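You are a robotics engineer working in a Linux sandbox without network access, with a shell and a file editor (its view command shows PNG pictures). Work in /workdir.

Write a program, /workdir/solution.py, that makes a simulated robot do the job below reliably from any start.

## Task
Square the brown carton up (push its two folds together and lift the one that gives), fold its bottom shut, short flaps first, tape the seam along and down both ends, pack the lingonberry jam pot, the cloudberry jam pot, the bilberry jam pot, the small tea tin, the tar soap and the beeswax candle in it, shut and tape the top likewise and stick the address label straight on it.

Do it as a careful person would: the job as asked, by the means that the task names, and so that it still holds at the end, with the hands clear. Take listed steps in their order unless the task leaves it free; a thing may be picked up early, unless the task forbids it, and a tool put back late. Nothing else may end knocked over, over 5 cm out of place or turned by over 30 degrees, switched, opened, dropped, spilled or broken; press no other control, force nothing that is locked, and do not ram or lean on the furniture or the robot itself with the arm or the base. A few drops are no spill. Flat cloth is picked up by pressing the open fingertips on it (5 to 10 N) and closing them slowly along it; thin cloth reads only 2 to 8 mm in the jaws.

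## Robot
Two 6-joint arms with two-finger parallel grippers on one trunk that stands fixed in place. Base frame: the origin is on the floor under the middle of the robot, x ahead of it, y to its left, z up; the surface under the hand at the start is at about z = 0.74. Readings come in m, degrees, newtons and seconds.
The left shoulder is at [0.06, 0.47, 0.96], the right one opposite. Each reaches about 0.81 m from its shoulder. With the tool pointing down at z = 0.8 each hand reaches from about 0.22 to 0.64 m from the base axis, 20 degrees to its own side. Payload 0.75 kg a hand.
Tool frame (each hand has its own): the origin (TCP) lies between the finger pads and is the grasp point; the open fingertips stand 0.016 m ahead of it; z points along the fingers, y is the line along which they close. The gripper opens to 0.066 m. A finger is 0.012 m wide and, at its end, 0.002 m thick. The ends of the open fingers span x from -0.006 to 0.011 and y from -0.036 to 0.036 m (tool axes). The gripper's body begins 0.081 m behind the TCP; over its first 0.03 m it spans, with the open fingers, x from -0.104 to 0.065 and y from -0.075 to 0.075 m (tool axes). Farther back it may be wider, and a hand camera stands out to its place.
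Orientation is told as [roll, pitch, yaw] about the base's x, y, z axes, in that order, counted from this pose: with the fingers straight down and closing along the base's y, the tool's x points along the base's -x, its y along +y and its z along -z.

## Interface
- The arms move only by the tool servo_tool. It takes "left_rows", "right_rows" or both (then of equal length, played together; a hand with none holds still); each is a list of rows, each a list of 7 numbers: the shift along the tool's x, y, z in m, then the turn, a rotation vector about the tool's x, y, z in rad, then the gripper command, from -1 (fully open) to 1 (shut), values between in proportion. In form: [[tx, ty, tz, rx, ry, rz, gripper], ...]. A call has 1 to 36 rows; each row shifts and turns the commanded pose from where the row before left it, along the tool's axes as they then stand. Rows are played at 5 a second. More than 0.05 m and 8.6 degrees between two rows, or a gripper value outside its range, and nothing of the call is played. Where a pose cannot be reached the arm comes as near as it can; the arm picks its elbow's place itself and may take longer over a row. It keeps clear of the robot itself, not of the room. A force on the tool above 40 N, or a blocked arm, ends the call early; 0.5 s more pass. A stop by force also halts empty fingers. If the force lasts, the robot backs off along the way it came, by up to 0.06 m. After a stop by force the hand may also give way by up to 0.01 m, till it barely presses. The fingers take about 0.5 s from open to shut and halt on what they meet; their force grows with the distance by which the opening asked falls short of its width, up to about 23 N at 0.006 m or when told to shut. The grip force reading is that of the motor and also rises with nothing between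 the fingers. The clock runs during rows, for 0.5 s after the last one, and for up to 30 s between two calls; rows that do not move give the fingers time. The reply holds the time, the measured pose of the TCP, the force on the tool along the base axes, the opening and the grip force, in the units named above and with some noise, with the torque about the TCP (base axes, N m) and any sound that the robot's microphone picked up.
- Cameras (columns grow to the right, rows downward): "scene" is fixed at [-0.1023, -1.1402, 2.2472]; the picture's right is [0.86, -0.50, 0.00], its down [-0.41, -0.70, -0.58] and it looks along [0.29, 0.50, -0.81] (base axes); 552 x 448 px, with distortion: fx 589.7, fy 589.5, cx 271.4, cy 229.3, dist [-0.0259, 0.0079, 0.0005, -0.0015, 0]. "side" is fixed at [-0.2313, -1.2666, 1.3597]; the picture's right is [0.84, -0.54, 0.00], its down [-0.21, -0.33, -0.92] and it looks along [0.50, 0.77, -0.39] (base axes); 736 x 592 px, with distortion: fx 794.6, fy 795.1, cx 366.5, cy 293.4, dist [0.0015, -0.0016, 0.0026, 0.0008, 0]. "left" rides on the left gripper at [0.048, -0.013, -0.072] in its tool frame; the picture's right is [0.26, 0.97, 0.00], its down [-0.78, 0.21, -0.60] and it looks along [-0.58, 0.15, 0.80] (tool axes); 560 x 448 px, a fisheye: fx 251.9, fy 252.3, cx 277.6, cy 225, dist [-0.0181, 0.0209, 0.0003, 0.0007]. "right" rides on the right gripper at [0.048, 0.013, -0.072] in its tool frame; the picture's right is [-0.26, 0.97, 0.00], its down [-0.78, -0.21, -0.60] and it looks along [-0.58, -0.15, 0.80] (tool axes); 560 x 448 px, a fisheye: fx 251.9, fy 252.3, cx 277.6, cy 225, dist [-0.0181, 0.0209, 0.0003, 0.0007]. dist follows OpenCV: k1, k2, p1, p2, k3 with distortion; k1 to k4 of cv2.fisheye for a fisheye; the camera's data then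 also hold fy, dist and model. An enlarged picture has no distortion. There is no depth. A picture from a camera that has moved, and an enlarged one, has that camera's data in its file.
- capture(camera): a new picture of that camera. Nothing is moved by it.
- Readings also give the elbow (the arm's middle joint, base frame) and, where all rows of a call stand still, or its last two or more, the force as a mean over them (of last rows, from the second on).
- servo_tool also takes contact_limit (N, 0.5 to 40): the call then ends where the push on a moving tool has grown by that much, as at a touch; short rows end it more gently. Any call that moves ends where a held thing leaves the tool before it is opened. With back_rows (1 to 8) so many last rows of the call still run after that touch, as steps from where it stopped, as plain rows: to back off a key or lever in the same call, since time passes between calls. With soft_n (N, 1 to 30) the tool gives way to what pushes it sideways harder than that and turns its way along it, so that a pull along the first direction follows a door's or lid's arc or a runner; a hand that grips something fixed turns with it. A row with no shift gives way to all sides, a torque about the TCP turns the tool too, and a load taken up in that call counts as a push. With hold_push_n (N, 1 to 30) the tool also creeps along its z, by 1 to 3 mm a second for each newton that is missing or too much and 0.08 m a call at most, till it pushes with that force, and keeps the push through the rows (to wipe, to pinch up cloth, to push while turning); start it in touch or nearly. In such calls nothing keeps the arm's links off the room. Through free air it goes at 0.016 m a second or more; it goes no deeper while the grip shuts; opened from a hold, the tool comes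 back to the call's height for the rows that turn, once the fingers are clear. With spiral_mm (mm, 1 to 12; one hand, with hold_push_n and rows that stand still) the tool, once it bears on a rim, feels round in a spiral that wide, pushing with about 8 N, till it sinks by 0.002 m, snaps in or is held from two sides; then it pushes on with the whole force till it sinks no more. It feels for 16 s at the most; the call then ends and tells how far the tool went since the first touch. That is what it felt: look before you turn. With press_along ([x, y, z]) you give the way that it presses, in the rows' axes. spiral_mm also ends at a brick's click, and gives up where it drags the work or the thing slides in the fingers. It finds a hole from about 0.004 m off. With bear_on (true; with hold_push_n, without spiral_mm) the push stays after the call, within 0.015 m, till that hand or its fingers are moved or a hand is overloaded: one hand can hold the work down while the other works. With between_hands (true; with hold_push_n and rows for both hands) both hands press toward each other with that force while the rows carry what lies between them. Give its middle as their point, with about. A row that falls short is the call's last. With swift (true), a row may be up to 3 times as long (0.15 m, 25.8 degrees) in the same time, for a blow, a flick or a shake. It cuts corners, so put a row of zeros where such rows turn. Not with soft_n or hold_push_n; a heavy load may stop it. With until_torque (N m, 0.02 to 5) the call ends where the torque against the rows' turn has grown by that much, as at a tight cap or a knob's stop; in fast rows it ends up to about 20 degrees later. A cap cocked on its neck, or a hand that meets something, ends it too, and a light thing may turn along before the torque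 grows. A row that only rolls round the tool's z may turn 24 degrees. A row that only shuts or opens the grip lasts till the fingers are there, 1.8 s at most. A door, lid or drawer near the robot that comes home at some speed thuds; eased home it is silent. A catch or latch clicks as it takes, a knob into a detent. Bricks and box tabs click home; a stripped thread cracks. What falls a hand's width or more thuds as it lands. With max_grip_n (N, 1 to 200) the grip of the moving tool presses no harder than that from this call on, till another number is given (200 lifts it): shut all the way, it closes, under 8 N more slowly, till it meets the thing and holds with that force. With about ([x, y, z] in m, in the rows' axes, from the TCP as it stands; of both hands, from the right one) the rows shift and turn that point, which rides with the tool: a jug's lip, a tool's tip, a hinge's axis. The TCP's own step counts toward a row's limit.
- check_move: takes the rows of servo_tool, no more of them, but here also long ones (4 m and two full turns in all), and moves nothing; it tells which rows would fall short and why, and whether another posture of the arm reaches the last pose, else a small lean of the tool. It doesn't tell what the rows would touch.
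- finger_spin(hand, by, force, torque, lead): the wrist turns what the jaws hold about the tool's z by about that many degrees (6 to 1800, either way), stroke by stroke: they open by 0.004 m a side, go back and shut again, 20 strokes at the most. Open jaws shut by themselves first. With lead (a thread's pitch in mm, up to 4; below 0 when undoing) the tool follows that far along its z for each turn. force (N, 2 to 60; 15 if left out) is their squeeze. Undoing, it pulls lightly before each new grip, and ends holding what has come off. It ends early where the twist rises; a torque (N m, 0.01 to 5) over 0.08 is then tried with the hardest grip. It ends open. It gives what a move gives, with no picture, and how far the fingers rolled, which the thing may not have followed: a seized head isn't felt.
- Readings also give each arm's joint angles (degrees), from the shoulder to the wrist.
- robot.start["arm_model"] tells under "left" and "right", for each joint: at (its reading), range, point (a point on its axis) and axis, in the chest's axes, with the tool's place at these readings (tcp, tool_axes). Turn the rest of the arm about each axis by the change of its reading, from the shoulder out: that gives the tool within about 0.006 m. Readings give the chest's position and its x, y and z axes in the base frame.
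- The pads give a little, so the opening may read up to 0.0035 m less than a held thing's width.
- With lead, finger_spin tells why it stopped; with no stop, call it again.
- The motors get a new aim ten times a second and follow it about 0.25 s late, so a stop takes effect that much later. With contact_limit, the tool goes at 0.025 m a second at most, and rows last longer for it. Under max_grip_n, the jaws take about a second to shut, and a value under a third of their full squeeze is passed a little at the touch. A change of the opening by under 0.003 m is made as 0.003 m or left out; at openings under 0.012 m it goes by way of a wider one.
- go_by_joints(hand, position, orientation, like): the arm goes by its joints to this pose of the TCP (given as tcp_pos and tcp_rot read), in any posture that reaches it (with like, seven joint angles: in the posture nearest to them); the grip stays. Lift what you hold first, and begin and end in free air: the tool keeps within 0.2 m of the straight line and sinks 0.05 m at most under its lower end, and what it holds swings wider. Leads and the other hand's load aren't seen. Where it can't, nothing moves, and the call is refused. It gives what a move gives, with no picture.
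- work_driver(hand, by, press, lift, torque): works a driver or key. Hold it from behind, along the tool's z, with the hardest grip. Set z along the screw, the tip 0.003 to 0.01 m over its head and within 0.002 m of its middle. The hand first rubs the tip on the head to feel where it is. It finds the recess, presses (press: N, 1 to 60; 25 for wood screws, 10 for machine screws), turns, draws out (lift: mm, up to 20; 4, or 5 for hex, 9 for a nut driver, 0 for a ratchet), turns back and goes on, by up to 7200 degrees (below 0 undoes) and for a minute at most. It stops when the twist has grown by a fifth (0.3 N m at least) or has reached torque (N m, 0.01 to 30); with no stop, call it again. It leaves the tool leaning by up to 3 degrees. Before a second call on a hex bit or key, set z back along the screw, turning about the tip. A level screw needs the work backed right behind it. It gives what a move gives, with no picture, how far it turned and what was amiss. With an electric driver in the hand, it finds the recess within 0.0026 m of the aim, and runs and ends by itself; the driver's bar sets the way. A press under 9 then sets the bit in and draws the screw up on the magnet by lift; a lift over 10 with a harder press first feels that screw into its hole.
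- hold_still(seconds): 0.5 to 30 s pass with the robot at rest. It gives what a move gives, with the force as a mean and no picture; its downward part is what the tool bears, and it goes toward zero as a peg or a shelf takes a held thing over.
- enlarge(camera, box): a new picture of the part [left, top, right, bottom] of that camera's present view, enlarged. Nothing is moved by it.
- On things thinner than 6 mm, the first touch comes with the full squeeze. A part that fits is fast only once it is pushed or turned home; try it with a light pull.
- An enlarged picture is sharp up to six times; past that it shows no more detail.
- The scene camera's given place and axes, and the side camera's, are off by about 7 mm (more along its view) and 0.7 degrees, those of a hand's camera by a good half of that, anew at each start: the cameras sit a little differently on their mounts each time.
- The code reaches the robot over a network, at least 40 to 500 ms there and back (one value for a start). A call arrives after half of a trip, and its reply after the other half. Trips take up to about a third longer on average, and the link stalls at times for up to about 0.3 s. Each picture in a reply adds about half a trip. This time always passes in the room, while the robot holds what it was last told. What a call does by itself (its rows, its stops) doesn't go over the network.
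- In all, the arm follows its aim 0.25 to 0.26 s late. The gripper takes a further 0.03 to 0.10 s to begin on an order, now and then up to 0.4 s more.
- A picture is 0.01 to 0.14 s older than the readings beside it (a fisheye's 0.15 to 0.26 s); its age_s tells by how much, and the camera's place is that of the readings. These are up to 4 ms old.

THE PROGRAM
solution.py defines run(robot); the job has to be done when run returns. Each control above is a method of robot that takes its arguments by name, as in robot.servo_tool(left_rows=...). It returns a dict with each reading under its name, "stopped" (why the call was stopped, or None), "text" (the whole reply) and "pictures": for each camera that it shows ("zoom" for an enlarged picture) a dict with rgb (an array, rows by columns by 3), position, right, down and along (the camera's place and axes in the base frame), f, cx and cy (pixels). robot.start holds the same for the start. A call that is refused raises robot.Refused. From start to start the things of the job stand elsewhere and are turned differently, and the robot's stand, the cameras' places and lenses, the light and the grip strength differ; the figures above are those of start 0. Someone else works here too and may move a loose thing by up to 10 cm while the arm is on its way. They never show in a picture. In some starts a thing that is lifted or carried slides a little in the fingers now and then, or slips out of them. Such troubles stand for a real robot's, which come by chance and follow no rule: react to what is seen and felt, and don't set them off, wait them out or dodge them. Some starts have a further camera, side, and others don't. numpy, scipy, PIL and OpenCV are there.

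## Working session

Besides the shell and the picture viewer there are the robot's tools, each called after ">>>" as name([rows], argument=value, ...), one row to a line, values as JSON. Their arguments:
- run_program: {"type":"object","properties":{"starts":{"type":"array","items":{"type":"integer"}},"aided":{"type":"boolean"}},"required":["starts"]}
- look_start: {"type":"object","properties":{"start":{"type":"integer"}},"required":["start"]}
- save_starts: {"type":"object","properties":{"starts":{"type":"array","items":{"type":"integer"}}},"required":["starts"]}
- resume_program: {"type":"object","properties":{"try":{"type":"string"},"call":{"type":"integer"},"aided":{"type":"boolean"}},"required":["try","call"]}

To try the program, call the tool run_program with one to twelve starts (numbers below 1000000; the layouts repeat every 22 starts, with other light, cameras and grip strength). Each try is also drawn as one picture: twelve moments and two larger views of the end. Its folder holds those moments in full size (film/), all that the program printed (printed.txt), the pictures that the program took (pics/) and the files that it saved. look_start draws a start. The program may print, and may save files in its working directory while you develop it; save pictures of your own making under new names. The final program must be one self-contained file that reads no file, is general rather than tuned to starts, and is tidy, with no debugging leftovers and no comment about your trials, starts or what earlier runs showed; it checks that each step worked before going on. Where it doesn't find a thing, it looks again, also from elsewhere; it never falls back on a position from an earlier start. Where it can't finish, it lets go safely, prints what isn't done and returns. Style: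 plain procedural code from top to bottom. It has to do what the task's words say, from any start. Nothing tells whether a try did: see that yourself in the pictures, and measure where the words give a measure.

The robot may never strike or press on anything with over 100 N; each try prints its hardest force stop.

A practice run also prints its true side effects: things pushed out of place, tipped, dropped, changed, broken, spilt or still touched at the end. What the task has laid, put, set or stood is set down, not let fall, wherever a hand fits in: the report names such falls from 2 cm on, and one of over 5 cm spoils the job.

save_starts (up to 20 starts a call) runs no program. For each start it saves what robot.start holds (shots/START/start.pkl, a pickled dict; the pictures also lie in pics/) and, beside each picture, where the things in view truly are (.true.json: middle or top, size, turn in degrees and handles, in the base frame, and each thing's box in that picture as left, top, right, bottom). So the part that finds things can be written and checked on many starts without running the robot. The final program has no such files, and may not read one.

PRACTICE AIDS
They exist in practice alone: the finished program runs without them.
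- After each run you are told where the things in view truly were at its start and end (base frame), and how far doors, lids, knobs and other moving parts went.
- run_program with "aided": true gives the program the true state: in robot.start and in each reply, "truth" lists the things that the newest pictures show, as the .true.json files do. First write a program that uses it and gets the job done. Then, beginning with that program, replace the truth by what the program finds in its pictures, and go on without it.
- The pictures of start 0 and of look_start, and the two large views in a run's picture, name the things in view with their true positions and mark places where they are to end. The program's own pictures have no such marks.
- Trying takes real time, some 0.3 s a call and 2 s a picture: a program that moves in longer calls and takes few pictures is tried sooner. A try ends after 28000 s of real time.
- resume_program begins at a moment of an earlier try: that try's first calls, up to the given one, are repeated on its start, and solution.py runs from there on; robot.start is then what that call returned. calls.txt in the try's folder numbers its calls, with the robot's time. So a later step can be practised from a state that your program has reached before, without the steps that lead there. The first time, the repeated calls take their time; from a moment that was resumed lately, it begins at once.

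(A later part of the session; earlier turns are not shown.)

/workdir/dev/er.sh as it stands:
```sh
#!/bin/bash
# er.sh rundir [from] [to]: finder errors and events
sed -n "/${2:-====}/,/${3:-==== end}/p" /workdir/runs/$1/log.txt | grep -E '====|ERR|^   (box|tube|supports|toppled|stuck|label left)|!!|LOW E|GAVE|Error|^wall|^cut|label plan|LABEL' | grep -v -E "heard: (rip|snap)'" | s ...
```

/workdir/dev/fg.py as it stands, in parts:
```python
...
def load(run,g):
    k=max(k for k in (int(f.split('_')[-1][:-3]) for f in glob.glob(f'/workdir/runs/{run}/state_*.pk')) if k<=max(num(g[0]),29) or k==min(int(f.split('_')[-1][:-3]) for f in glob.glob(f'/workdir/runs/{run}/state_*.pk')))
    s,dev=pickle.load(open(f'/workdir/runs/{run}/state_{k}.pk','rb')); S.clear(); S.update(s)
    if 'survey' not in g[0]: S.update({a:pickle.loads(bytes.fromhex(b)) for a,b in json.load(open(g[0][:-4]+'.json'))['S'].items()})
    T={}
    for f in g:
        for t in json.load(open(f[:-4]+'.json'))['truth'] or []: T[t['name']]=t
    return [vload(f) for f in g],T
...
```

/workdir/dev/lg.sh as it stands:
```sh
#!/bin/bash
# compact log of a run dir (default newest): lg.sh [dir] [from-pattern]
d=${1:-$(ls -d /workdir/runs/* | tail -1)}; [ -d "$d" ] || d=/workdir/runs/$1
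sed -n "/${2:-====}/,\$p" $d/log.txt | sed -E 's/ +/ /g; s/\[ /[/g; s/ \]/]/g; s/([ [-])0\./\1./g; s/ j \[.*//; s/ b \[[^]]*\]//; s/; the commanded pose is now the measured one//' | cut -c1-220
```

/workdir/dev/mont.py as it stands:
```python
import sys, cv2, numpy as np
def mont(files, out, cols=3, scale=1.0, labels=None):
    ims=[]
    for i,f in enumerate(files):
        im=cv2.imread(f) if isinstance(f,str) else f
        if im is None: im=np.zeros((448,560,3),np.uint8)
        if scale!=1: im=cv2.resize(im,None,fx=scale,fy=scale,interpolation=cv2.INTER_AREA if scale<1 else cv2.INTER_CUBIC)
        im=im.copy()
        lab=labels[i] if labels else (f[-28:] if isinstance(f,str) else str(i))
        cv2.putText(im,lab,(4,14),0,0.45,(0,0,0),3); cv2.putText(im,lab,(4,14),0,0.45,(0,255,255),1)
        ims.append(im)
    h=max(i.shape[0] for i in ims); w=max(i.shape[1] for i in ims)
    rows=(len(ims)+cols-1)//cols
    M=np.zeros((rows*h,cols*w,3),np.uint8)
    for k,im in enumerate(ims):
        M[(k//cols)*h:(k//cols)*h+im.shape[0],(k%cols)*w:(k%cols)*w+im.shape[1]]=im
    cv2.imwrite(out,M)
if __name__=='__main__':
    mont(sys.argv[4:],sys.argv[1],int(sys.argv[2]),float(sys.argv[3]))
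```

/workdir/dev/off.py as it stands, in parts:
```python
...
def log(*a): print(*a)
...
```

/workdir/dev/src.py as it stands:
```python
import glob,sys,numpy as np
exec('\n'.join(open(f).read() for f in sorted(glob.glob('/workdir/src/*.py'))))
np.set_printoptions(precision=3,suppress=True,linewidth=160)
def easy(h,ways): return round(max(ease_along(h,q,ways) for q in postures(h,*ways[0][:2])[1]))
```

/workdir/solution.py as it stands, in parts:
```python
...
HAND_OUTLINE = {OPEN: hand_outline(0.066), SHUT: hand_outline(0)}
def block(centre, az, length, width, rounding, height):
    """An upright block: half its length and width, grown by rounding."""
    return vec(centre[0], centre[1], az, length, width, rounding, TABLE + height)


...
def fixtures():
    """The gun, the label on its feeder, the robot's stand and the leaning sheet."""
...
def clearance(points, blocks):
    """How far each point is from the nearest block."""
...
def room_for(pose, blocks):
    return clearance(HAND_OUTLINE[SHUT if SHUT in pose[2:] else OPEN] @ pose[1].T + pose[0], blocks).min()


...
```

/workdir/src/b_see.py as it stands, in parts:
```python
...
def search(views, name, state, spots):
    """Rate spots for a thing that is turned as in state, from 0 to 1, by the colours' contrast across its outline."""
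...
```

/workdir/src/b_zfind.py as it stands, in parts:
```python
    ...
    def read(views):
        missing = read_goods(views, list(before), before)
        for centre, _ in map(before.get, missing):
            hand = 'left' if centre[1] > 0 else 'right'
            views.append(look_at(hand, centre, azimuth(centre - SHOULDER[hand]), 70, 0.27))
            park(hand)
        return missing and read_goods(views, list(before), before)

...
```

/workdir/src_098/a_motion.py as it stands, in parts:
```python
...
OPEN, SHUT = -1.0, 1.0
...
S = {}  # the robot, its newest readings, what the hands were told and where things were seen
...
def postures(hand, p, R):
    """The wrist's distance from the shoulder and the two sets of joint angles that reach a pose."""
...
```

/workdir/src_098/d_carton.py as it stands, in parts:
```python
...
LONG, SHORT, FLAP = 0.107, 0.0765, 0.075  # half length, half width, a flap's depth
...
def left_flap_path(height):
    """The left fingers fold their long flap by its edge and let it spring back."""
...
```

```bash
cd /workdir; bash dev/lg.sh 099_start70 '==== *shut_top' | awk -F'[][]' '($2>=625 && $2<=650) || /ERR/' | sed -n '5,40p' | cut -c1-170; grep -h "ERR find_box" runs/09[59]_start*/log.txt | grep -E " l[0-9]+/(1[5-9]|2[0-9]|3[0-9]) " | sed -E 's/.*tilt [0-9]+ //; s/ cpu.*//' | sort | awk '{print}' | head -60; cat src/f_flip.py | sed -n '/^def slide_box/,$p'
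```

```text
[627] t1231 crease_short_flap:1754 r p [.296 -.087 .967] e [0 -2 -2] [-1 1 0] F [0 1 3] gap 66
[628] t1238 crease_short_flap:1755 r p [.383 -.104 .844] e [-4 2 1] [0 0 0] F [-5 -6 12] gap 64
[629] t1241 crease_short_flap:1756 r p [.361 -.1 1.022] e [1 -1 -18] [-2 1 0] F [1 2 -6] gap 66
[631] t1244 T look_at:889 r p [.246 -.213 1.116] e [1 2 -5] [-1 1 0] F [3 7 4] gap 66
 ERR find_box +0,+1,+0.1 tilt 90 f58/54 n61/56 l-1/-1 r5/0 at [.38 -.109] -6 cpu 3
[633] t1248 travel:306 l p [.359 .32 1.055] e [-1 0 -5] [0 1 0] F [0 -1 1] gap 0
[634] t1251 T begin_left_flap:1787 l p [.472 .038 .974] e [-2 3 -10] [1 1 0] F [-10 6 2] gap 0
[635] t1253 T begin_left_flap:1792 r p [.385 -.102 .977] e [-1 -6 -8] [-1 1 0] F [-4 -8 1] gap 66
[636] t1256 begin_left_flap:1793 l p [.464 -.043 .934] e [-1 2 -10] [1 1 0] F [-7 4 3] gap 0
[636] t1256 begin_left_flap:1793 r p [.386 -.098 .932] e [0 -2 -2] [0 0 0] F [0 1 4] gap 66
[637] t1257 begin_left_flap:1796 l p [.465 -.047 .921] e [0 0 7] [-1 0 0] F [-10 9 9] gap 0
[638] t1262 begin_left_flap:1797 r p [.406 -.102 .823] e [5 0 8] [1 -1 0] F [0 -3 13] gap 64
[639] t1265 begin_left_flap:1799 l p [.468 -.083 .916] e [7 6 11] [-1 2 0] F [-16 19 13] gap 0
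[640] t1267 begin_left_flap:1801 r p [.396 -.111 .869] e [-4 -1 -16] [-1 1 1] F [2 3 -6] gap 66
[641] t1269 begin_left_flap:1802 r p [.385 -.248 1.028] e [0 3 -7] [0 0 0] F [8 6 2] gap 66
[643] t1271 T look_at:889 r p [.249 -.216 1.11] e [1 -1 -11] [-2 1 0] F [0 1 -6] gap 66
 ERR find_box -1,-2,-.1 tilt 90 f83/78 n74/88 l24/25 r2/-1 at [.38 -.111] -6 cpu 3
[645] !! ['stopped in row 3 (left hand): the force on the tool passed its limit at 44 N (the readings are from after the stop); the commanded pose is now the mea']
[645] t1275 crease_left_flap:1808 l p [.479 -.087 .921] e [0 0 0] [0 0 0] F [11 -9 2] gap 0
[646] t1278 crease_left_flap:1809 l p [.455 -.104 .94] e [-5 0 -19] [2 -1 0] F [11 -11 -6] gap 0
[648] t1280 T look_at:889 r p [.248 -.217 1.112] e [1 1 -10] [-1 1 0] F [2 3 -2] gap 66
 ERR find_box -1,-3,+0.3 tilt 90 f64/64 n74/88 l10/11 r3/-1 at [.386 -.114] -16 cpu 3
[650] t1285 let_up:255 l p [.454 -.104 1.037] e [-6 0 -22] [2 -1 -1] F [2 0 -6] gap 0
 ERR find_box +1,+0,-.6 tilt 90 f65/64 n80/88 l12/11 r1/-1 at [.388 -.111] -17 cpu 3
 ERR find_box -1,+0,-.4 tilt 90 f67/64 n79/88 l12/11 r1/-1 at [.375 -.108] -12 cpu 3
 ERR find_box -1,+0,-.5 tilt 90 f66/64 n81/88 l12/11 r1/-1 at [.375 -.109] -12 cpu 3
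 ERR find_box -1,-0,-.4 tilt 90 f69/64 n80/88 l12/11 r1/-1 at [.375 -.11] -12 cpu 3
 ERR find_box -1,-1,-.5 tilt 90 f77/74 n77/88 l17/18 r3/-1 at [.375 -.111] -13 cpu 3
 ERR find_box -1,+1,-.9 tilt 90 f70/64 n80/88 l12/11 r1/-1 at [.375 -.109] -13 cpu 3
 ERR find_box -1,+1,-.5 tilt 90 f69/64 n80/88 l13/11 r1/-1 at [.375 -.109] -12 cpu 3
 ERR find_box -1,+0,-.4 tilt 90 f69/64 n79/88 l12/11 r1/-1 at [.375 -.109] -12 cpu 3
 ERR find_box -1,+1,-.4 tilt 90 f67/64 n79/88 l12/11 r1/-1 at [.375 -.109] -12 cpu 3
 ERR find_box -2,-1,-.5 tilt 90 f76/73 n76/88 l17/18 r2/-1 at [.373 -.111] -13 cpu 3
 ERR find_box -1,+0,-.8 tilt 90 f70/64 n79/88 l12/11 r1/-1 at [.375 -.11] -13 cpu 3
 ERR find_box -1,+0,-.3 tilt 90 f70/64 n79/88 l12/11 r1/-2 at [.375 -.11] -12 cpu 3
 ERR find_box -0,+1,-.1 tilt 90 f70/64 n81/88 l12/11 r1/-1 at [.375 -.111] -12 cpu 3
f76/73 n76/88 l17/18 r2/-1 at [ 0.373 -0.111] -13
f77/74 n76/88 l17/19 r3/-1 at [ 0.374 -0.113] -12
f77/74 n77/88 l17/18 r3/-1 at [ 0.375 -0.111] -13
f81/80 n76/88 l28/29 r3/1 at [ 0.378 -0.108] -7
f83/78 n74/88 l24/25 r2/-1 at [ 0.38  -0.111] -6
f83/79 n76/88 l26/28 r4/1 at [ 0.377 -0.107] -6
f83/80 n73/88 l27/29 r2/-2 at [ 0.378 -0.111] -6
f83/80 n76/88 l28/29 r2/-2 at [ 0.385 -0.11 ] -6
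f83/80 n77/88 l26/28 r4/0 at [ 0.379 -0.107] -6
f83/80 n78/88 l28/30 r1/-1 at [ 0.4   -0.093] -6
f84/80 n73/88 l27/28 r3/-0 at [ 0.355 -0.118] -7
f84/80 n73/88 l28/29 r-7/-9 at [ 0.373 -0.106] -5
f84/81 n74/88 l29/31 r2/-1 at [ 0.376 -0.113] -6
f84/81 n74/88 l30/32 r1/-1 at [ 0.379 -0.112] -6
f84/81 n77/88 l30/31 r1/-1 at [ 0.381 -0.11 ] -7
f85/81 n62/88 l30/32 r2/-1 at [ 0.398 -0.092] -5
f86/81 n76/88 l33/33 r2/-1 at [ 0.353 -0.115] -5
f86/82 n76/88 l31/32 r0/-1 at [ 0.333 -0.118] -7
f86/82 n79/88 l35/35 r1/-2 at [ 0.399 -0.098] -7
f87/83 n75/88 l41/39 r2/-2 at [ 0.387 -0.114] -8
f87/83 n79/88 l101/39 r2/-2 at [ 0.38  -0.117] -8
f87/83 n80/88 l97/39 r1/-1 at [ 0.401 -0.095] -7
f88/82 n79/88 l35/35 r1/-1 at [ 0.342 -0.122] -7
f88/83 n78/88 l102/38 r-7/-9 at [ 0.375 -0.11 ] -6
f88/83 n79/88 l97/39 r2/-1 at [ 0.378 -0.115] -6
f89/83 n79/88 l99/39 r2/-1 at [ 0.354 -0.118] -6
f91/87 n77/83 l32/33 r2/-0 at [ 0.323 -0.123] -7
f91/87 n77/89 l30/31 r5/1 at [ 0.381 -0.115] -10
f91/88 n54/80 l29/29 r3/-0 at [ 0.373 -0.116] -5
f91/88 n56/80 l28/28 r1/-1 at [ 0.434 -0.101] -7
f91/88 n63/81 l31/32 r2/-0 at [ 0.427 -0.099] -5
f92/88 n58/80 l29/30 r2/-2 at [ 0.385 -0.124] -7
f92/88 n58/80 l29/30 r3/-0 at [ 0.381 -0.123] -5
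f92/88 n58/80 l30/31 r1/-1 at [ 0.38  -0.123] -5
f92/88 n62/80 l36/30 r2/-1 at [ 0.363 -0.114] -4
f92/88 n67/80 l29/30 r1/-0 at [ 0.367 -0.116] -5
f92/88 n67/80 l30/30 r2/-1 at [ 0.379 -0.124] -5
f92/88 n68/80 l29/29 r2/-1 at [ 0.375 -0.114] -4
f92/88 n70/80 l28/28 r2/-0 at [ 0.368 -0.121] -5
f93/88 n56/80 l30/31 r4/-0 at [ 0.422 -0.097] -5
f93/88 n56/81 l30/31 r2/-1 at [ 0.333 -0.12 ] -6
f93/88 n61/80 l27/28 r2/-0 at [ 0.436 -0.098] -7
f93/88 n66/76 l19/20 r3/-0 at [ 0.342 -0.124] -7
f93/88 n67/76 l20/20 r2/-0 at [ 0.332 -0.123] -7
f93/88 n67/80 l29/29 r3/-1 at [ 0.376 -0.12 ] -5
f93/88 n76/81 l32/32 r2/-0 at [ 0.342 -0.123] -6
f93/88 n78/81 l30/30 r3/-0 at [ 0.344 -0.124] -6
f93/88 n79/89 l96/38 r5/2 at [ 0.383 -0.113] -9
f93/88 n80/89 l96/36 r4/0 at [ 0.382 -0.114] -9
f94/88 n57/80 l30/30 r1/-2 at [ 0.37  -0.118] -5
f94/88 n63/75 l20/19 r2/-1 at [ 0.354 -0.118] -10
f94/88 n80/88 l96/38 r3/-0 at [ 0.359 -0.125] -10
def slide_box(c, az):
    """Pinch the open box's right wall from above and slide the box to a place."""
    def pinch(centre, box_az):
        return centre - SHORT * heading(box_az + 90) + (S['crease'] + 0.003) * Z, pointing(box_az), OPEN

    first, last = pinch(*S['box']), pinch(c, az)
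    travel('right', raised(first, 0.13), first, last)
    go('right', raised(first, 0.1))
    trim('right')
    if not go('right', first, speed=0.06):
        return lift_off('right', 0.08)
    set_grip('right', SHUT)
    go('right', last[:2], speed=0.06, rate=20)
    trim('right', free=Z, gain=0.6)
    go('right', last[:2])
    set_grip('right', -0.2)
    lift_off('right', 0.13)
    S['box'] = (c, az)


def bring_box(c, az):
    """Slide the open box till it is seen at a place."""
    for slack in (1, 1.4, 1.8, 2.5):
        if np.linalg.norm(S['box'][0] - c) < 0.015 * slack and abs(S['box'][1] - az) < 4 * slack:
            return
        park('left')
        slide_box(c, az)
        find_box()
    raise GiveUp('the box could not be slid into place')
```

```bash
cd /workdir; cat /tmp/t13.out; for r in 099_start66 099_start67 099_start68 099_start70 099_start71 099_start74 099_start77 099_start79 095_start47 095_start49 095_start51 095_start56; do echo -n "$r: "; bash dev/lg.sh $r '==== *shut_top' | grep -E "^\[[0-9]+\] t[0-9]+ (begin_left_flap:[0-9]+ l|crease_left_flap)|ERR.* l[0-9]+/[1-4][0-9] " | head -7 | sed -n '2,7p' | sed -E 's/^\[[0-9]+\] t[0-9]+ [a-z_]+:[0-9]+ l p \[[^]]*\] //; s/\] \[[^]]*\] F/] F/; s/ gap.*//; s/ ERR find_box ([^ ]*) tilt 90 .* l[0-9]+\/([0-9]+) .*/(\1 L\2)/' | tr '\n' '|'; echo; done; ls runs/099_start70/p64[0-9]*png
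```

```text
099_start66: e [-1 0 4] F [-8 7 7]|e [4 3 9] F [-10 11 9]|(-1,+1,+0.2 L28)|e [3 -7 27] F [5 -7 10]|e [1 -1 -20] F [7 -9 -6]|(-1,+0,+0.2 L31)|
099_start67: e [-1 -1 5] F [-11 10 8]|e [4 3 9] F [-10 10 8]|(+1,-0,-.7 L28)|e [3 -2 16] F [-1 0 9]|e [2 -1 -20] F [13 -12 -6]|(-1,-1,+0.4 L36)|
099_start68: e [2 0 9] F [-9 10 10]|e [2 1 7] F [-8 10 8]|(-2,-3,-.5 L35)|e [5 2 3] F [-7 11 7]|e [3 -3 -19] F [12 -14 -6]|(-2,-3,-.4 L42)|
099_start70: e [0 0 7] F [-10 9 9]|e [7 6 11] F [-16 19 13]|(-1,-2,-.1 L25)|e [0 0 0] F [11 -9 2]|e [-5 0 -19] F [11 -11 -6]|(-1,-3,+0.3 L11)|
099_start71: e [1 1 5] F [-8 9 7]|e [5 3 9] F [-7 10 8]|(+1,+0,-.6 L28)|e [2 -1 14] F [1 -1 7]|e [1 -2 -19] F [11 -12 -8]|(+2,-1,-.5 L38)|
099_start74: e [0 2 6] F [-9 8 8]|e [4 4 9] F [-8 11 8]|(+0,-2,-.2 L29)|e [2 0 6] F [-4 6 7]|e [0 -2 -21] F [12 -12 -6]|(-0,-2,+0.6 L39)|
099_start77: e [0 0 5] F [-12 9 8]|e [2 3 8] F [-10 10 8]|(+0,+1,-.6 L29)|e [2 -3 14] F [0 -1 6]|e [1 0 -22] F [13 -12 -6]|(+1,-1,-.3 L38)|
099_start79: e [1 0 7] F [-10 8 8]|e [4 3 10] F [-8 10 8]|(-1,-1,-.4 L29)|e [1 0 8] F [-8 8 7]|e [0 -1 -21] F [12 -12 -6]|(-2,-0,+0.1 L39)|
095_start47: e [0 0 8] F [-10 10 9]|e [3 2 9] F [-9 10 8]|(-4,-1,+0.3 L31)|e [3 1 7] F [-9 9 7]|e [1 -2 -18] F [13 -12 -7]|(-3,-3,+0.5 L39)|
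095_start49: e [0 1 5] F [-7 7 8]|e [1 3 4] F [-8 10 7]|(-2,+0,-.3 L33)|e [4 1 8] F [-3 2 6]|e [-2 -2 -19] F [7 -8 -6]|(-2,-0,+0.9 L39)|
095_start51: e [0 0 6] F [-5 5 6]|e [2 3 7] F [-9 11 8]|(-1,-1,-.2 L32)|e [3 3 3] F [-8 9 7]|e [-1 -1 -24] F [12 -13 -6]|(-2,-0,-.0 L40)|
095_start56: e [1 0 10] F [-5 6 9]|e [1 0 8] F [-8 9 10]|(+1,-2,+0.0 L35)|e [2 3 1] F [-10 11 7]|e [2 0 -26] F [15 -13 -6]|(+1,-2,-.1 L43)|
runs/099_start70/p642_shut_top_left.png
runs/099_start70/p644_shut_top_right.png
runs/099_start70/p647_shut_top_left.png
runs/099_start70/p649_shut_top_right.png
```

```bash
cd /workdir; cat /tmp/t13.out; d=runs/099_start70; e=runs/099_start68;  python3 dev/mont.py v/a.png 3 0.9 $d/p632_shut_top_right.png $d/p642_shut_top_left.png $d/p644_shut_top_right.png $d/p647_shut_top_left.png $d/p649_shut_top_right.png $(ls $e/p*shut_top_right.png | sed -n 5p)
```

```text
(no output)
```

View /workdir/v/a.png

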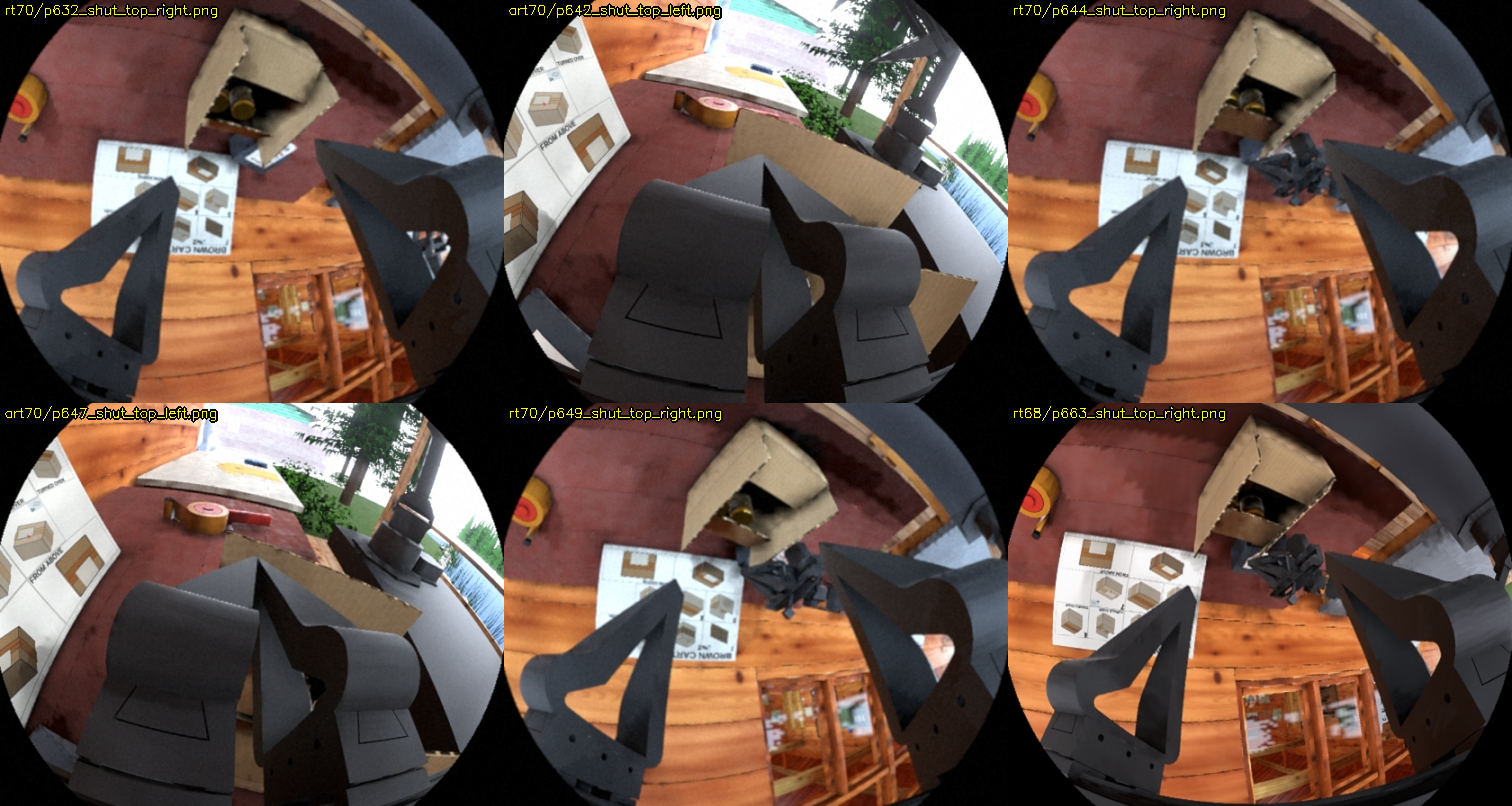

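```bash
cd /workdir; cat /tmp/t13.out; cat > /tmp/t.py <<'E'
exec(open('/workdir/dev/off.py').read())
np.set_printoptions(precision=3,suppress=True,linewidth=200)
for run in '099_start66 099_start67 099_start68 099_start70 099_start71 099_start74 099_start77 099_start79 095_start47 095_start49 095_start56'.split():
    n=[int(l.split()[2]) for l in open(f'/workdir/runs/{run}/log.txt') if l.startswith('====  shut_top')][0]
    s,dev=pickle.load(open(f'/workdir/runs/{run}/state_{n}.pk','rb')); S.clear(); S.update(s)
    S['box']=(S['top place'][0]+0.013*X,-6.0); P=left_flap_path(S['crease'])
    wall=[block(*S['box'],LONG+0.002,SHORT+0.002,0,0.098)]
    body=lambda p:(HAND_OUTLINE[SHUT][32:]@p[1].T+p[0])
    print(run,S['top place'][0][:2],'feeder',[round(1000*room_for(p,fixtures())) for p in P[3:11]],'wall',[round(1000*clearance(body(p),wall).min()) for p in P[3:11]],'reach',[round(postures('left',*p[:2])[0],3) for p in P[3:11:3]+P[10:11]])
E
python3 /tmp/t.py
```

```text
099_start66 [ 0.362 -0.104] feeder [69, 66, 60, 50, 40, 36, 31, 26] wall [78, 63, 52, 40, 31, 31, 32, 34] reach [0.524, 0.547, 0.556, 0.56]
099_start67 [ 0.362 -0.104] feeder [69, 65, 60, 50, 40, 36, 31, 26] wall [78, 63, 52, 40, 31, 31, 32, 34] reach [0.524, 0.547, 0.556, 0.56]
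099_start68 [ 0.33  -0.115] feeder [20, 4, 0, 2, 5, 8, 11, 14] wall [78, 63, 52, 40, 31, 31, 32, 34] reach [0.506, 0.532, 0.543, 0.547]
099_start70 [ 0.362 -0.104] feeder [5, 2, -4, 4, 5, 9, 14, 13] wall [78, 63, 52, 40, 31, 31, 32, 34] reach [0.524, 0.547, 0.556, 0.56]
099_start71 [ 0.34  -0.115] feeder [32, 30, 23, 19, 22, 25, 28, 26] wall [78, 63, 52, 40, 31, 31, 32, 34] reach [0.514, 0.539, 0.549, 0.554]
099_start74 [ 0.362 -0.104] feeder [68, 64, 60, 50, 40, 36, 31, 26] wall [78, 63, 52, 40, 31, 31, 32, 34] reach [0.524, 0.547, 0.556, 0.56]
099_start77 [ 0.362 -0.104] feeder [78, 91, 101, 94, 88, 97, 106, 111] wall [78, 63, 52, 40, 31, 31, 32, 34] reach [0.524, 0.547, 0.556, 0.56]
099_start79 [ 0.362 -0.104] feeder [76, 66, 60, 50, 45, 45, 44, 44] wall [78, 63, 52, 40, 31, 31, 32, 34] reach [0.524, 0.547, 0.556, 0.56]
095_start47 [ 0.362 -0.104] feeder [66, 62, 60, 50, 40, 36, 31, 26] wall [78, 63, 52, 40, 31, 31, 32, 34] reach [0.524, 0.547, 0.556, 0.56]
095_start49 [ 0.34  -0.115] feeder [29, 28, 21, 16, 20, 23, 26, 26] wall [78, 63, 52, 40, 31, 31, 32, 34] reach [0.514, 0.539, 0.549, 0.554]
095_start56 [ 0.383 -0.094] feeder [72, 69, 76, 85, 88, 94, 101, 103] wall [78, 63, 52, 40, 31, 31, 32, 34] reach [0.533, 0.555, 0.564, 0.567]
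```

```bash
cd /workdir; cat /tmp/t13.out; bash dev/lg.sh 099_start68 '==== *shut_top' | sed -n '/==== *tape_seam/,$p' | grep -v "^ @\|heard" | grep -E "ROLLER|top |wall|hold|press_down.* l p|let_up|!!|ERR" | sed -E 's/press_down:[0-9]+/pd/; s/ gap / g/' | cut -c1-150 | head -60
```

```text
 ERR still_there gun ? cpu 0
 ROLLER true [151. -7. -13.] lean 10 tilt 97 yaw 4 read [142. 8. -16.] box [.344 -.12 .74] -7.0
[699] t1358 press_on_wall:1975 r p [.485 -.151 1.019] e [5 2 -9] [0 1 0] F [15 5 -5] g22
[700] t1359 press_on_wall:1975 r p [.48 -.152 1.022] e [5 0 -5] [0 1 0] F [14 6 -5] g22
[701] t1360 press_on_wall:1975 r p [.475 -.152 1.026] e [5 -1 -1] [0 0 0] F [14 6 -4] g22
[702] t1361 press_on_wall:1975 r p [.47 -.151 1.028] e [5 0 0] [0 0 0] F [14 6 -4] g22
[703] t1363 press_on_wall:1975 r p [.465 -.151 1.028] e [5 -1 0] [0 0 0] F [14 6 -4] g22
[704] t1364 press_on_wall:1975 r p [.461 -.15 1.028] e [6 -1 0] [0 0 0] F [13 5 -3] g22
[705] t1365 press_on_wall:1975 r p [.458 -.151 1.029] e [8 -3 1] [0 -1 0] F [15 5 -4] g22
[706] t1366 press_on_wall:1975 r p [.456 -.153 1.03] e [11 -5 2] [0 -1 0] F [14 5 -4] g22
[707] t1367 press_on_wall:1975 r p [.454 -.153 1.029] e [14 -5 2] [0 -1 0] F [15 4 -4] g22
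[708] t1368 press_on_wall:1975 r p [.451 -.151 1.029] e [16 -4 2] [0 -1 0] F [16 5 -5] g22
[709] t1369 press_on_wall:1975 r p [.447 -.149 1.029] e [17 -2 1] [0 -1 0] F [17 6 -5] g22
 ROLLER true [122. -9. -12.] lean 15 tilt 96 yaw 4 read [100. 8. -15.] box [.344 -.12 .74] -7.0
wall 1 True 8 0
wall at -.007305234974078784 .008005362574861626
 ROLLER true [92. 3. 13.] lean 13 tilt 98 yaw 4 read [83. 17. 11.] box [.344 -.12 .74] -7.0
 top found 1 [85. 19. 12.]
 ROLLER true [93. -2. 12.] lean 13 tilt 99 yaw 4 read [86. 12. 12.] box [.344 -.12 .74] -7.0
 top at [82. 7. 11.] 0
 top at [69. 4. 11.] 1
 top at [55. 2. 11.] 1
 top at [42. -. 11.] 0
 top at [29. -. 11.] 0
 top at [17. -1. 11.] 0
 ROLLER true [24. -15. 12.] lean 12 tilt 97 yaw 4 read [17. -1. 11.] box [.344 -.12 .74] -7.0
[726] t1391 let_up:255 r p [.353 -.146 1.066] e [2 -1 -19] [-2 3 -1] F [1 2 -11] g22
 ROLLER true [47. 12. 12.] lean 13 tilt 98 yaw 5 read [41. 29. 12.] box [.344 -.12 .74] -7.0
 top found 0 [41. 29. 12.]
 top at [38. 25. 11.] 0
 ROLLER true [44. 8. 12.] lean 13 tilt 98 yaw 5 read [38. 25. 11.] box [.344 -.12 .74] -7.0
[734] t1402 let_up:255 r p [.371 -.13 1.062] e [7 1 -22] [0 1 0] F [2 1 -11] g22
 ROLLER true [30. 38. 13.] lean 12 tilt 98 yaw 4 read [26. 54. 12.] box [.344 -.12 .74] -7.0
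[746] t1418 let_up:255 r p [.367 -.138 1.063] e [5 4 -22] [0 1 0] F [2 2 -11] g22
 ROLLER true [32. 59. 12.] lean 13 tilt 98 yaw 4 read [28. 74. 12.] box [.344 -.12 .74] -7.0
[758] t1434 let_up:255 r p [.368 -.118 1.062] e [5 3 -23] [0 1 0] F [1 2 -10] g22
 ROLLER true [28. 78. 13.] lean 11 tilt 98 yaw 5 read [25. 95. 12.] box [.344 -.12 .74] -7.0
[770] t1449 let_up:255 r p [.37 -.098 1.061] e [4 4 -23] [0 1 0] F [1 2 -11] g22
 ROLLER true [28. 98. 10.] lean 11 tilt 98 yaw 5 read [24. 113. 9.] box [.344 -.12 .74] -7.0
[777] t1460 let_up:255 r p [.378 -.053 1.054] e [6 4 -12] [0 1 0] F [1 1 -9] g22
```

```bash
cd /workdir; cat /tmp/t13.out; for r in runs/09[59]_start*; do grep -h "top at\|top found\|====  tape" $r/log.txt | sed -E 's/ +/ /g; s/\[ /[/; s/\. / /g; s/\.\]/]/; s/==== tape_seam.*/\n/; s/ top at \[(-?[0-9]+) (-?[0-9]+) -?[0-9]+\] ([0-9])/\1,\2:\3/; s/ top found ([0-9]) \[(-?[0-9]+) (-?[0-9]+).*/F\1(\2,\3)/' | tr '\n' ' ' | sed 's/   */\n/g; s/:1/*/g; s/:0//g; s/:2/**/g' | grep . ; done | head -40
```

```text
F0(84,13) 76,10 62,9* 55,9 40,7* 25,6* 12,5* -0,4* -12,4 -25,4* -36,5* -47,5 -60,4* -71,6* -84,5 -96,5*
F3(85,7) 81,-4* 69,-7 53,-9* 40,-11* 28,-12* 16,-12 1,-14* -9,-14* -21,-13 -33,-13* -45,-13* -57,-14 -69,-14* -82,-14* -95,-14* 
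F0(82,27) 75,23 62,21* 48,21* 35,19 24,18* 10,19* -3,19* -14,18 -27,19* -39,18* -48,19 -58,20* -72,20* -84,19 -98,21*
F0(81,31) 77,27* F1(61,48) 58,37** F4(42,46) 36,32 25,29* 11,29 -4,28* -17,26* -29,25* -42,24 -54,25* -66,25* -79,25* -90,24 -102,25* 
F0(83,25) 80,20 F0(66,45) 60,39 45,39* 31,39* 17,38* 4,38 -10,37* -21,36* -36,36* -41,37 -52,38* -66,37 -80,37* -91,37*
F0(77,45) 72,41 61,40* 48,38 37,39 22,38 F0(44,60) 38,57 23,56* 11,54* -3,53* -17,53 -29,52* -42,52* -53,52* -67,51 -78,51* -89,51* 
F0(81,12) 75,7 63,8* 50,6 38,6* 24,5* 10,5* -2,5 -14,4* -23,4* -35,5 -47,5* -60,6* -72,5 -86,5* -98,4*
F1(85,12) 80,1 68,-2* 51,-2* 42,-3* 27,-4 15,-4* 1,-3* -13,-4* -23,-5 -36,-5* -48,-5* -59,-5 -71,-5* -84,-5* -95,-5 -116,-7* 
F0(81,12) 74,8* 61,7* 49,7 36,5* 25,6* 10,6 -2,5 -15,5 F0(4,27) -1,22 -16,21* -30,20* -43,18* -55,18 -69,18* -81,17* -92,17 -104,17*
F0(82,15) 78,12 68,11* 54,10* 39,9 28,9* 15,10* 1,10* -11,9 -23,8* -36,9* -47,8 -59,8* -71,8* -84,8 -95,8* 
F0(81,30) 74,23 62,24* 51,24* 39,22 24,23* 13,22* -0,22* -11,22 -25,22* -37,21* -47,22 -61,22* -71,21* -85,22 -97,22*
F1(86,26) 103,-4 F4(71,30) 68,16* 56,16 39,17* 23,16* 8,17* -5,16* -17,17 -29,15* -40,15* -53,15 -65,15* -75,15* -87,15 -100,16* 
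F0(82,12) 75,7 61,6* 49,5* 37,3 24,2* 10,3* -3,3* -15,2 -27,2* -39,2* -51,2 -63,1* -75,2* -83,3 -96,3*
F0(84,16) 79,13 65,12* 51,10 40,9* 27,9* 13,9* 1,9 -13,8* -25,7* -36,6 -48,7* -61,7* -72,7 -85,7* -97,7* 
F2(82,8) 79,-2 F3(64,11) 58,-2 46,-5* 33,-6* 17,-8 5,-8* -7,-8* -19,-7* -32,-7 -44,-8* -57,-7* -66,-7 -77,-6* -88,-6 -100,-6*
F0(84,13) 79,9 68,8* 55,6* 41,4* 29,4 16,4* 3,4* -10,4* -22,4 -34,4* -46,3* -56,4 -70,4* -81,4* -94,4 -113,3* 
F0(81,27) 74,22 62,22* 47,20* 36,20 23,20* 11,20* -4,19* -15,19 -28,19* -40,19* -54,19 -61,20* -72,20 -85,20* -99,20*
F0(82,29) 77,25* 64,23 51,23* 38,22* 26,21* 14,22 -1,22* -11,22* -27,21* -36,20 -49,21* -62,21* -73,20 -84,20* -98,20* 
F0(81,28) 72,23 60,23* 47,22* 35,20 22,20* 9,21* -3,20* -15,20 -24,21* -38,21 -50,21* -64,20* -76,20* -85,21 -100,21*
F0(82,29) 76,26* 62,25 51,23* 36,22* 24,22* 11,22 -2,22* -16,20* -24,20 -38,22* -50,21* -60,21 -74,21* -86,22* -100,21* 
F0(81,14) 73,12 61,10* 46,9* 36,8 23,6* 10,7* -2,7 -11,7* -25,9* -38,8* -48,8 -61,8* -75,7* -88,6 -100,6*
F4(83,-14) 76,-25* 64,-28* 51,-30 37,-32* 25,-33* 12,-32 -2,-33* -15,-33* -27,-34* -38,-34 -50,-34* -62,-34* -73,-34 -85,-35* -97,-34* 
F0(82,14) 76,11 63,9* 51,8* 39,6 27,6* 13,5* 0,5 -12,5* -25,5* -37,5* -50,4 -62,3* -71,5* -83,5 -96,4*
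F1(85,19) 82,7 69,4* 55,2* 42,-0 29,-0 17,-1 F0(41,29) 38,25 
F0(80,13) 74,10 62,8* 49,6* 36,6 22,6* 9,6* -3,5* -15,5 -26,5* -38,5* -51,5 -61,6* -74,5* -86,5 -98,6* 
F0(82,8) 74,5 62,5* 47,5* 32,6* 20,5 8,5* -4,4* -17,3 -25,4* -38,5* -49,5 -64,5* -76,5* -88,5*
F0(80,-6) 74,-10 62,-11* 47,-12 36,-13* 23,-13* 10,-12* -3,-14 -15,-14* -26,-14* -39,-15 -52,-15* -63,-15* -74,-14 -87,-14* 
F0(82,12) 75,7 62,7* 49,6 37,5* 25,5* 13,6* -1,5 -12,5* -28,4* -36,3 -50,4* -62,4* -74,4* -86,4 -95,6*
F1(85,12) 80,1 67,-1* 53,-1* 40,-2* 29,-2 15,-2* 2,-3* -12,-3* -23,-4 -35,-3* -47,-4* -58,-4 -70,-3* -82,-4* -95,-3 -117,-6* 
F3(80,5) 73,-6 61,-9* 47,-11* 36,-12* 23,-13 11,-13* -2,-13* -15,-12 -28,-13* -38,-14* -51,-14 -60,-12* -72,-11* -84,-11 -98,-11*
F1(83,14) 78,5* 66,2 52,-0* 39,-3* 28,-3* 14,-3 2,-4* -11,-5* -25,-5* -36,-5 -47,-5* -59,-4* -70,-5 -83,-5* -96,-4* 
F0(80,30) 72,27* 60,24* 47,24 35,23* 21,22* 9,23* -4,21 -16,20* -28,21* -40,21 -53,21* -66,20* -78,21* -88,23 -99,23 -111,23
F0(83,18) 77,14* 64,13* 51,10 37,9* 26,7* 11,7* -1,7 -14,8* -26,6* -38,6 -50,6* -62,6* -73,7 -87,7* 
F0(81,-1) 73,-4 59,-6* 47,-8* 35,-10 22,-10* 8,-9* -4,-10* -16,-11 -29,-11* -40,-11* -53,-12 -63,-9* -74,-9* -86,-9 -100,-10* 
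```

```bash
cd /workdir; cat /tmp/t13.out; bash dev/lg.sh 099_start78 '==== *tape_seam' | grep -v "^ @\|heard" | grep -E "ROLLER|top |^wall|take_gun|settle_gun|!!|ERR" | sed -E 's/press_down:[0-9]+/pd/; s/ gap / g/; s/ box \[.*\] / b/' | cut -c1-130 | head -44; bash dev/er.sh 099_start78 '==== *shut_flaps' '==== *tape' | cut -c1-700
```

```text
[262] t484 T take_gun:1894 r p [.502 -.594 .914] e [-5 1 -7] [0 1 0] F [-11 3 -1] g66
 ERR still_there gun ? cpu 0
[264] t486 take_gun:1898 r p [.503 -.596 .809] e [-4 1 -2] [0 1 0] F [2 0 4] g66
[265] t487 take_gun:1900 r p [.505 -.595 .758] e [-3 2 -3] [0 1 0] F [-6 1 4] g66
[266] t490 take_gun:1901 r p [.505 -.597 .758] e [-2 0 -3] [0 1 0] F [-9 2 4] g22
[267] t493 take_gun:1902 r p [.501 -.594 .839] e [-7 3 -22] [1 2 1] F [1 0 -10] g21
[268] t495 take_gun:1903 r p [.508 -.594 .977] e [0 2 -24] [1 3 0] F [1 0 -10] g21
[272] t508 settle_gun:1956 r p [.562 -.148 1.14] e [3 -3 -16] [-1 2 0] F [-15 -7 -11] g20
[273] t510 settle_gun:1956 r p [.581 -.148 1.098] e [1 0 -2] [0 0 0] F [-13 -6 -8] g20
[274] t511 settle_gun:1956 r p [.581 -.147 1.099] e [0 1 -2] [0 0 0] F [-5 -1 -3] g20
 ROLLER true [150. -35. -12.] lean 9 tilt 89 yaw 7 read [143. 9. -18.] b-10.0
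 ROLLER true [121. -41. -9.] lean 14 tilt 88 yaw 8 read [100. 5. -15.] b-10.0
 ROLLER true [115. -93. -6.] lean 13 tilt 88 yaw 9 read [89. -49. -12.] b-11.0
 ROLLER true [145. -91. 1.] lean 7 tilt 86 yaw 7 read [130. -32. -3.] b-11.0
wall 1 False 8 0
[302] t544 settle_gun:1956 r p [.585 -.12 1.116] e [1 12 9] [2 3 0] F [-13 -6 -10] g20
[303] t546 settle_gun:1956 r p [.587 -.127 1.091] e [4 6 -15] [0 2 -1] F [26 11 3] g20
 ROLLER true [154. -32. -18.] lean 9 tilt 83 yaw 7 read [139. 28. -25.] b-11.0
 ROLLER true [120. -39. -.] lean 15 tilt 83 yaw 7 read [96. 21. -8.] b-11.0
 ROLLER true [111. -82. 7.] lean 16 tilt 85 yaw 9 read [77. -24. 2.] b-11.0
 ROLLER true [141. -68. 2.] lean 7 tilt 85 yaw 8 read [123. -6. -1.] b-11.0
wall 1 False 8 .016
[332] t579 settle_gun:1956 r p [.583 -.118 1.101] e [0 14 7] [2 5 0] F [-20 -10 -12] g20
[333] t580 settle_gun:1956 r p [.588 -.128 1.077] e [5 4 -18] [0 2 -1] F [25 11 1] g20
 ROLLER true [157. -33. -33.] lean 9 tilt 83 yaw 7 read [140. 27. -39.] b-11.0
 ROLLER true [122. -40. -14.] lean 15 tilt 83 yaw 9 read [96. 20. -21.] b-11.0
 ROLLER true [118. -92. -12.] lean 15 tilt 83 yaw 10 read [82. -34. -16.] b-12.0
 ROLLER true [140. -83. -5.] lean 6 tilt 83 yaw 5 read [122. -16. -7.] b-12.0
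wall 1 False 8 .016
[362] t613 settle_gun:1956 r p [.586 -.106 1.12] e [0 13 18] [3 4 0] F [2 0 0] g19
[363] t614 settle_gun:1956 r p [.59 -.115 1.079] e [4 4 -24] [-1 3 -1] F [20 9 -1] g19
 ROLLER true [151. -28. -30.] lean 7 tilt 80 yaw 5 read [135. 39. -37.] b-12.0
 ROLLER true [121. -34. -8.] lean 15 tilt 80 yaw 9 read [92. 35. -15.] b-12.0
 ROLLER true [118. -83. -3.] lean 16 tilt 81 yaw 9 read [78. -18. -8.] b-12.0
 ROLLER true [139. -64. 4.] lean 5 tilt 83 yaw 7 read [120. 5. 3.] b-12.0
wall 1 False 8 .03
[393] t650 settle_gun:1956 r p [.582 -.104 1.125] e [-3 15 12] [3 5 0] F [-4 -3 -2] g19
[394] !! ['stopped in row 3 (right hand): the force on the tool passed its limit at 40 N (the readings are from after the stop); t
[394] t651 settle_gun:1956 r p [.596 -.109 1.072] e [0 0 0] [0 0 0] F [-5 -3 -6] g19
 ROLLER true [149. -27. -40.] lean 5 tilt 79 yaw 8 read [132. 43. -43.] b-12.0
 ROLLER true [112. -33. 9.] lean 16 tilt 80 yaw 7 read [83. 37. 3.] b-12.0
 ROLLER true [112. -85. 7.] lean 16 tilt 79 yaw 11 read [68. -14. 2.] b-13.0
 ROLLER true [137. -65. -5.] lean 4 tilt 81 yaw 12 read [113. 1. -6.] b-13.0
wall 1 False 8 .03
==== shut_flaps 212 t368|s.87| box +2,+1,-.1 f56/55 n5/-0 l-2/-1 r2/-0 at [.432 -.095] -7 cpu 3|s.87| box +3,+1,-.4 f57/55 n60/56 l-1/-1 r2/-0 at [.434 -.096] -6 cpu 3|s.85| box +4,-0,+0.5 f91/88 n56/80 l28/28 r1/-1 at [.434 -.101] -7 cpu 3| LOW EASE -1 left crease_left_flap:1808| LOW EASE -1 left crease_left_flap:1809|s.86| box +1,+1,+0.7 f96/88 n73/84 l45/43 r0/-1 at [.433 -.102] -8 cpu 3|s.78| box +3,-2,+0.2 f82/90 n84/90 l90/90 r86/90 at [.434 -.108] -10
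== tape_seam 261 t480|
```

```bash
cd /workdir; cat /tmp/t13.out; pgrep -f t13 | wc -l; python3 - <<'E'
import glob,re
for d in sorted(glob.glob('/workdir/runs/09[3459]_start*')):
    L=open(d+'/log.txt').read().split('====  tape_seam')[1:]
    for k,t in enumerate(L):
        t=t.split('====')[0]
        m=re.search(r'ROLLER true \[(.*?)\] lean (\S+) tilt (\d+) yaw (\S+) read \[(.*?)\] box \[(.*?)\]',t)
        if not m: continue
        tr,rd,b=[[float(x) for x in m[i].split()] for i in (1,5,6)]
        g=re.findall(r'take_gun.* gap (\d+)',t); g2=re.findall(r'settle_gun.* gap (\d+)',t)
        walls=''.join(w[0] if s=='1' else w[0].lower() for s,w in re.findall(r'wall (-?1) (True|False)',t))
        print(d[-11:].replace('_start','.'),k,'off %+3.0f %+3.0f %+3.0f'%(tr[0]-rd[0],tr[1]-rd[1],tr[2]-rd[2]),'t',m[3],'y',m[4],'x%.2f'%b[0],'g',g[-1],g2[0],walls,end=' | ' if k==0 and len(L)>1 else '\n')
E
```

```text
3
093.26 0 off  +3  -6  +1 t 99 y 1 x0.36 g 22 22 Tt
093.28 0 off  +5  -6  +2 t 99 y 4 x0.42 g 22 22 Tt
093.29 0 off  +6 -14  +4 t 97 y 3 x0.38 g 22 22 Tt | 093.29 1 off  +4  -5  +1 t 99 y 2 x0.40 g 22 22 Tt
093.30 0 off  +4  -4  +5 t 99 y -0 x0.38 g 22 22 Tt | 093.30 1 off  +8 -28  +4 t 94 y 9 x0.39 g 22 22 FT
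093.32 0 off  +0  -3  -1 t 99 y 1 x0.36 g 22 22 Tt | 093.32 1 off  +1 +15  +1 t 103 y 2 x0.38 g 22 22 Tt
093.37 0 off  +5  +1  +4 t 100 y 2 x0.38 g 22 22 Tt | 093.37 1 off  +4 -13  +6 t 98 y 3 x0.39 g 22 22 Tt
094.23 0 off  -3  +2  +2 t 100 y 3 x0.36 g 22 22 Tt | 094.23 1 off  -2  +7  +2 t 101 y 2 x0.38 g 22 22 Tt
094.24 0 off  +1  -8  +2 t 98 y 3 x0.33 g 22 22 Tt
094.27 0 off  +5  -2  +5 t 100 y 1 x0.33 g 22 22 Tt
094.28 0 off  +3 +24  +7 t 97 y 0 x0.43 g 22 22 Tt | 094.28 1 off  -1  -9  +3 t 99 y 2 x0.40 g 22 22 Tt
094.34 0 off  +3 -19  +4 t 94 y 0 x0.42 g 22 22 FTt | 094.34 1 off  +4  +6  +4 t 101 y 0 x0.40 g 22 22 Tt
094.35 0 off  +6  -6  +1 t 99 y 1 x0.38 g 22 22 Tt | 094.35 1 off  +3  -1  +0 t 99 y 4 x0.39 g 22 22 Tt
094.38 0 off  +7  -3  +3 t 99 y 0 x0.42 g 22 22 Tt
094.39 0 off  +5  +4  +3 t 101 y 1 x0.36 g 22 22 Tt | 094.39 1 off  +2  +6  +1 t 101 y 2 x0.38 g 22 22 Tt
094.41 0 off  +5 -33  +2 t 90 y 2 x0.36 g 22 22 FTt | 094.41 1 off  +3  -6  +1 t 99 y 3 x0.38 g 22 22 Tt
094.43 0 off  +5  -3  +3 t 99 y 3 x0.37 g 22 22 Tt | 094.43 1 off  +5  +1  +2 t 100 y 2 x0.38 g 22 22 Tt
095.46 0 off  +1  +6  +6 t 101 y 1 x0.32 g 22 22 Tt | 095.46 1 off  +2  +8  +5 t 101 y 1 x0.33 g 22 22 Tt
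095.47 0 off  +3 -34  +2 t 90 y -1 x0.37 g 22 22 FTt | 095.47 1 off  +3 -48  +4 t 85 y -0 x0.38 g 22 22 FTt
095.49 0 off +15 -20  +2 t 94 y 9 x0.34 g 21 20 FTt | 095.49 1 off  +5 -49  +4 t 89 y 8 x0.36 g 20 20 FFFTt
095.51 0 off  +5  +0  +4 t 100 y -1 x0.38 g 22 22 Tt | 095.51 1 off  +4  -3  +5 t 99 y 0 x0.38 g 22 22 Tt
095.52 0 off  +7 -14  +3 t 97 y 3 x0.37 g 22 22 Tt | 095.52 1 off  +7 -12  +4 t 97 y 3 x0.38 g 22 22 Tt
095.56 0 off  +1 -37  +5 t 88 y 0 x0.43 g 22 22 FTt | 095.56 1 off  +7 -28  +5 t 92 y 3 x0.40 g 22 22 FTt
095.60 0 off  +4  +5  +3 t 101 y 1 x0.42 g 22 22 Tt | 095.60 1 off  -4  -8  +4 t 99 y 1 x0.40 g 22 22 Tt
095.62 0 off  +4  +2  +3 t 100 y 3 x0.43 g 22 22 Tt | 095.62 1 off  +5  -1  +2 t 100 y 2 x0.40 g 22 22 Tt
095.64 0 off  +3 -40  +3 t 89 y 1 x0.38 g 22 22 FTt | 095.64 1 off  +1 -30  +2 t 91 y 0 x0.38 g 22 22 FTt
099.66 0 off  +4 -29  +1 t 91 y 3 x0.37 g 22 22 FTt | 099.66 1 off  +2 -28  +2 t 91 y 3 x0.38 g 22 22 FTt
099.67 0 off  +3  +2  -3 t 100 y 4 x0.37 g 22 22 Tt | 099.67 1 off  +4 +18  -2 t 103 y 3 x0.38 g 22 22 Tt
099.68 0 off  +2  -4  +2 t 98 y 2 x0.33 g 22 22 Tt | 099.68 1 off  +9 -15  +3 t 97 y 4 x0.34 g 22 22 T
099.70 0 off  +2  -1  +3 t 100 y 3 x0.36 g 22 22 Tt
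099.71 0 off  +2  +3  +3 t 100 y 4 x0.34 g 22 22 Tt | 099.71 1 off  +2 +22  +4 t 104 y 4 x0.36 g 22 22 Tt
099.74 0 off  +4  +0  +4 t 100 y 1 x0.38 g 22 22 Tt | 099.74 1 off  +4  -5  +5 t 99 y 2 x0.38 g 22 22 Tt
099.77 0 off  +2  +8  +5 t 101 y 3 x0.37 g 22 22 Tt | 099.77 1 off  +2  +1  +6 t 100 y 2 x0.38 g 22 22 Tt
099.78 0 off  +7 -44  +6 t 89 y 7 x0.43 g 21 20 FFFFF
099.79 0 off  +8 -17  +3 t 96 y 7 x0.38 g 22 22 FTt | 099.79 1 off  +1  +0  +2 t 100 y 1 x0.39 g 22 22 Tt
099.80 0 off  +4 +19  +0 t 103 y 1 x0.38 g 22 22 Tt
```

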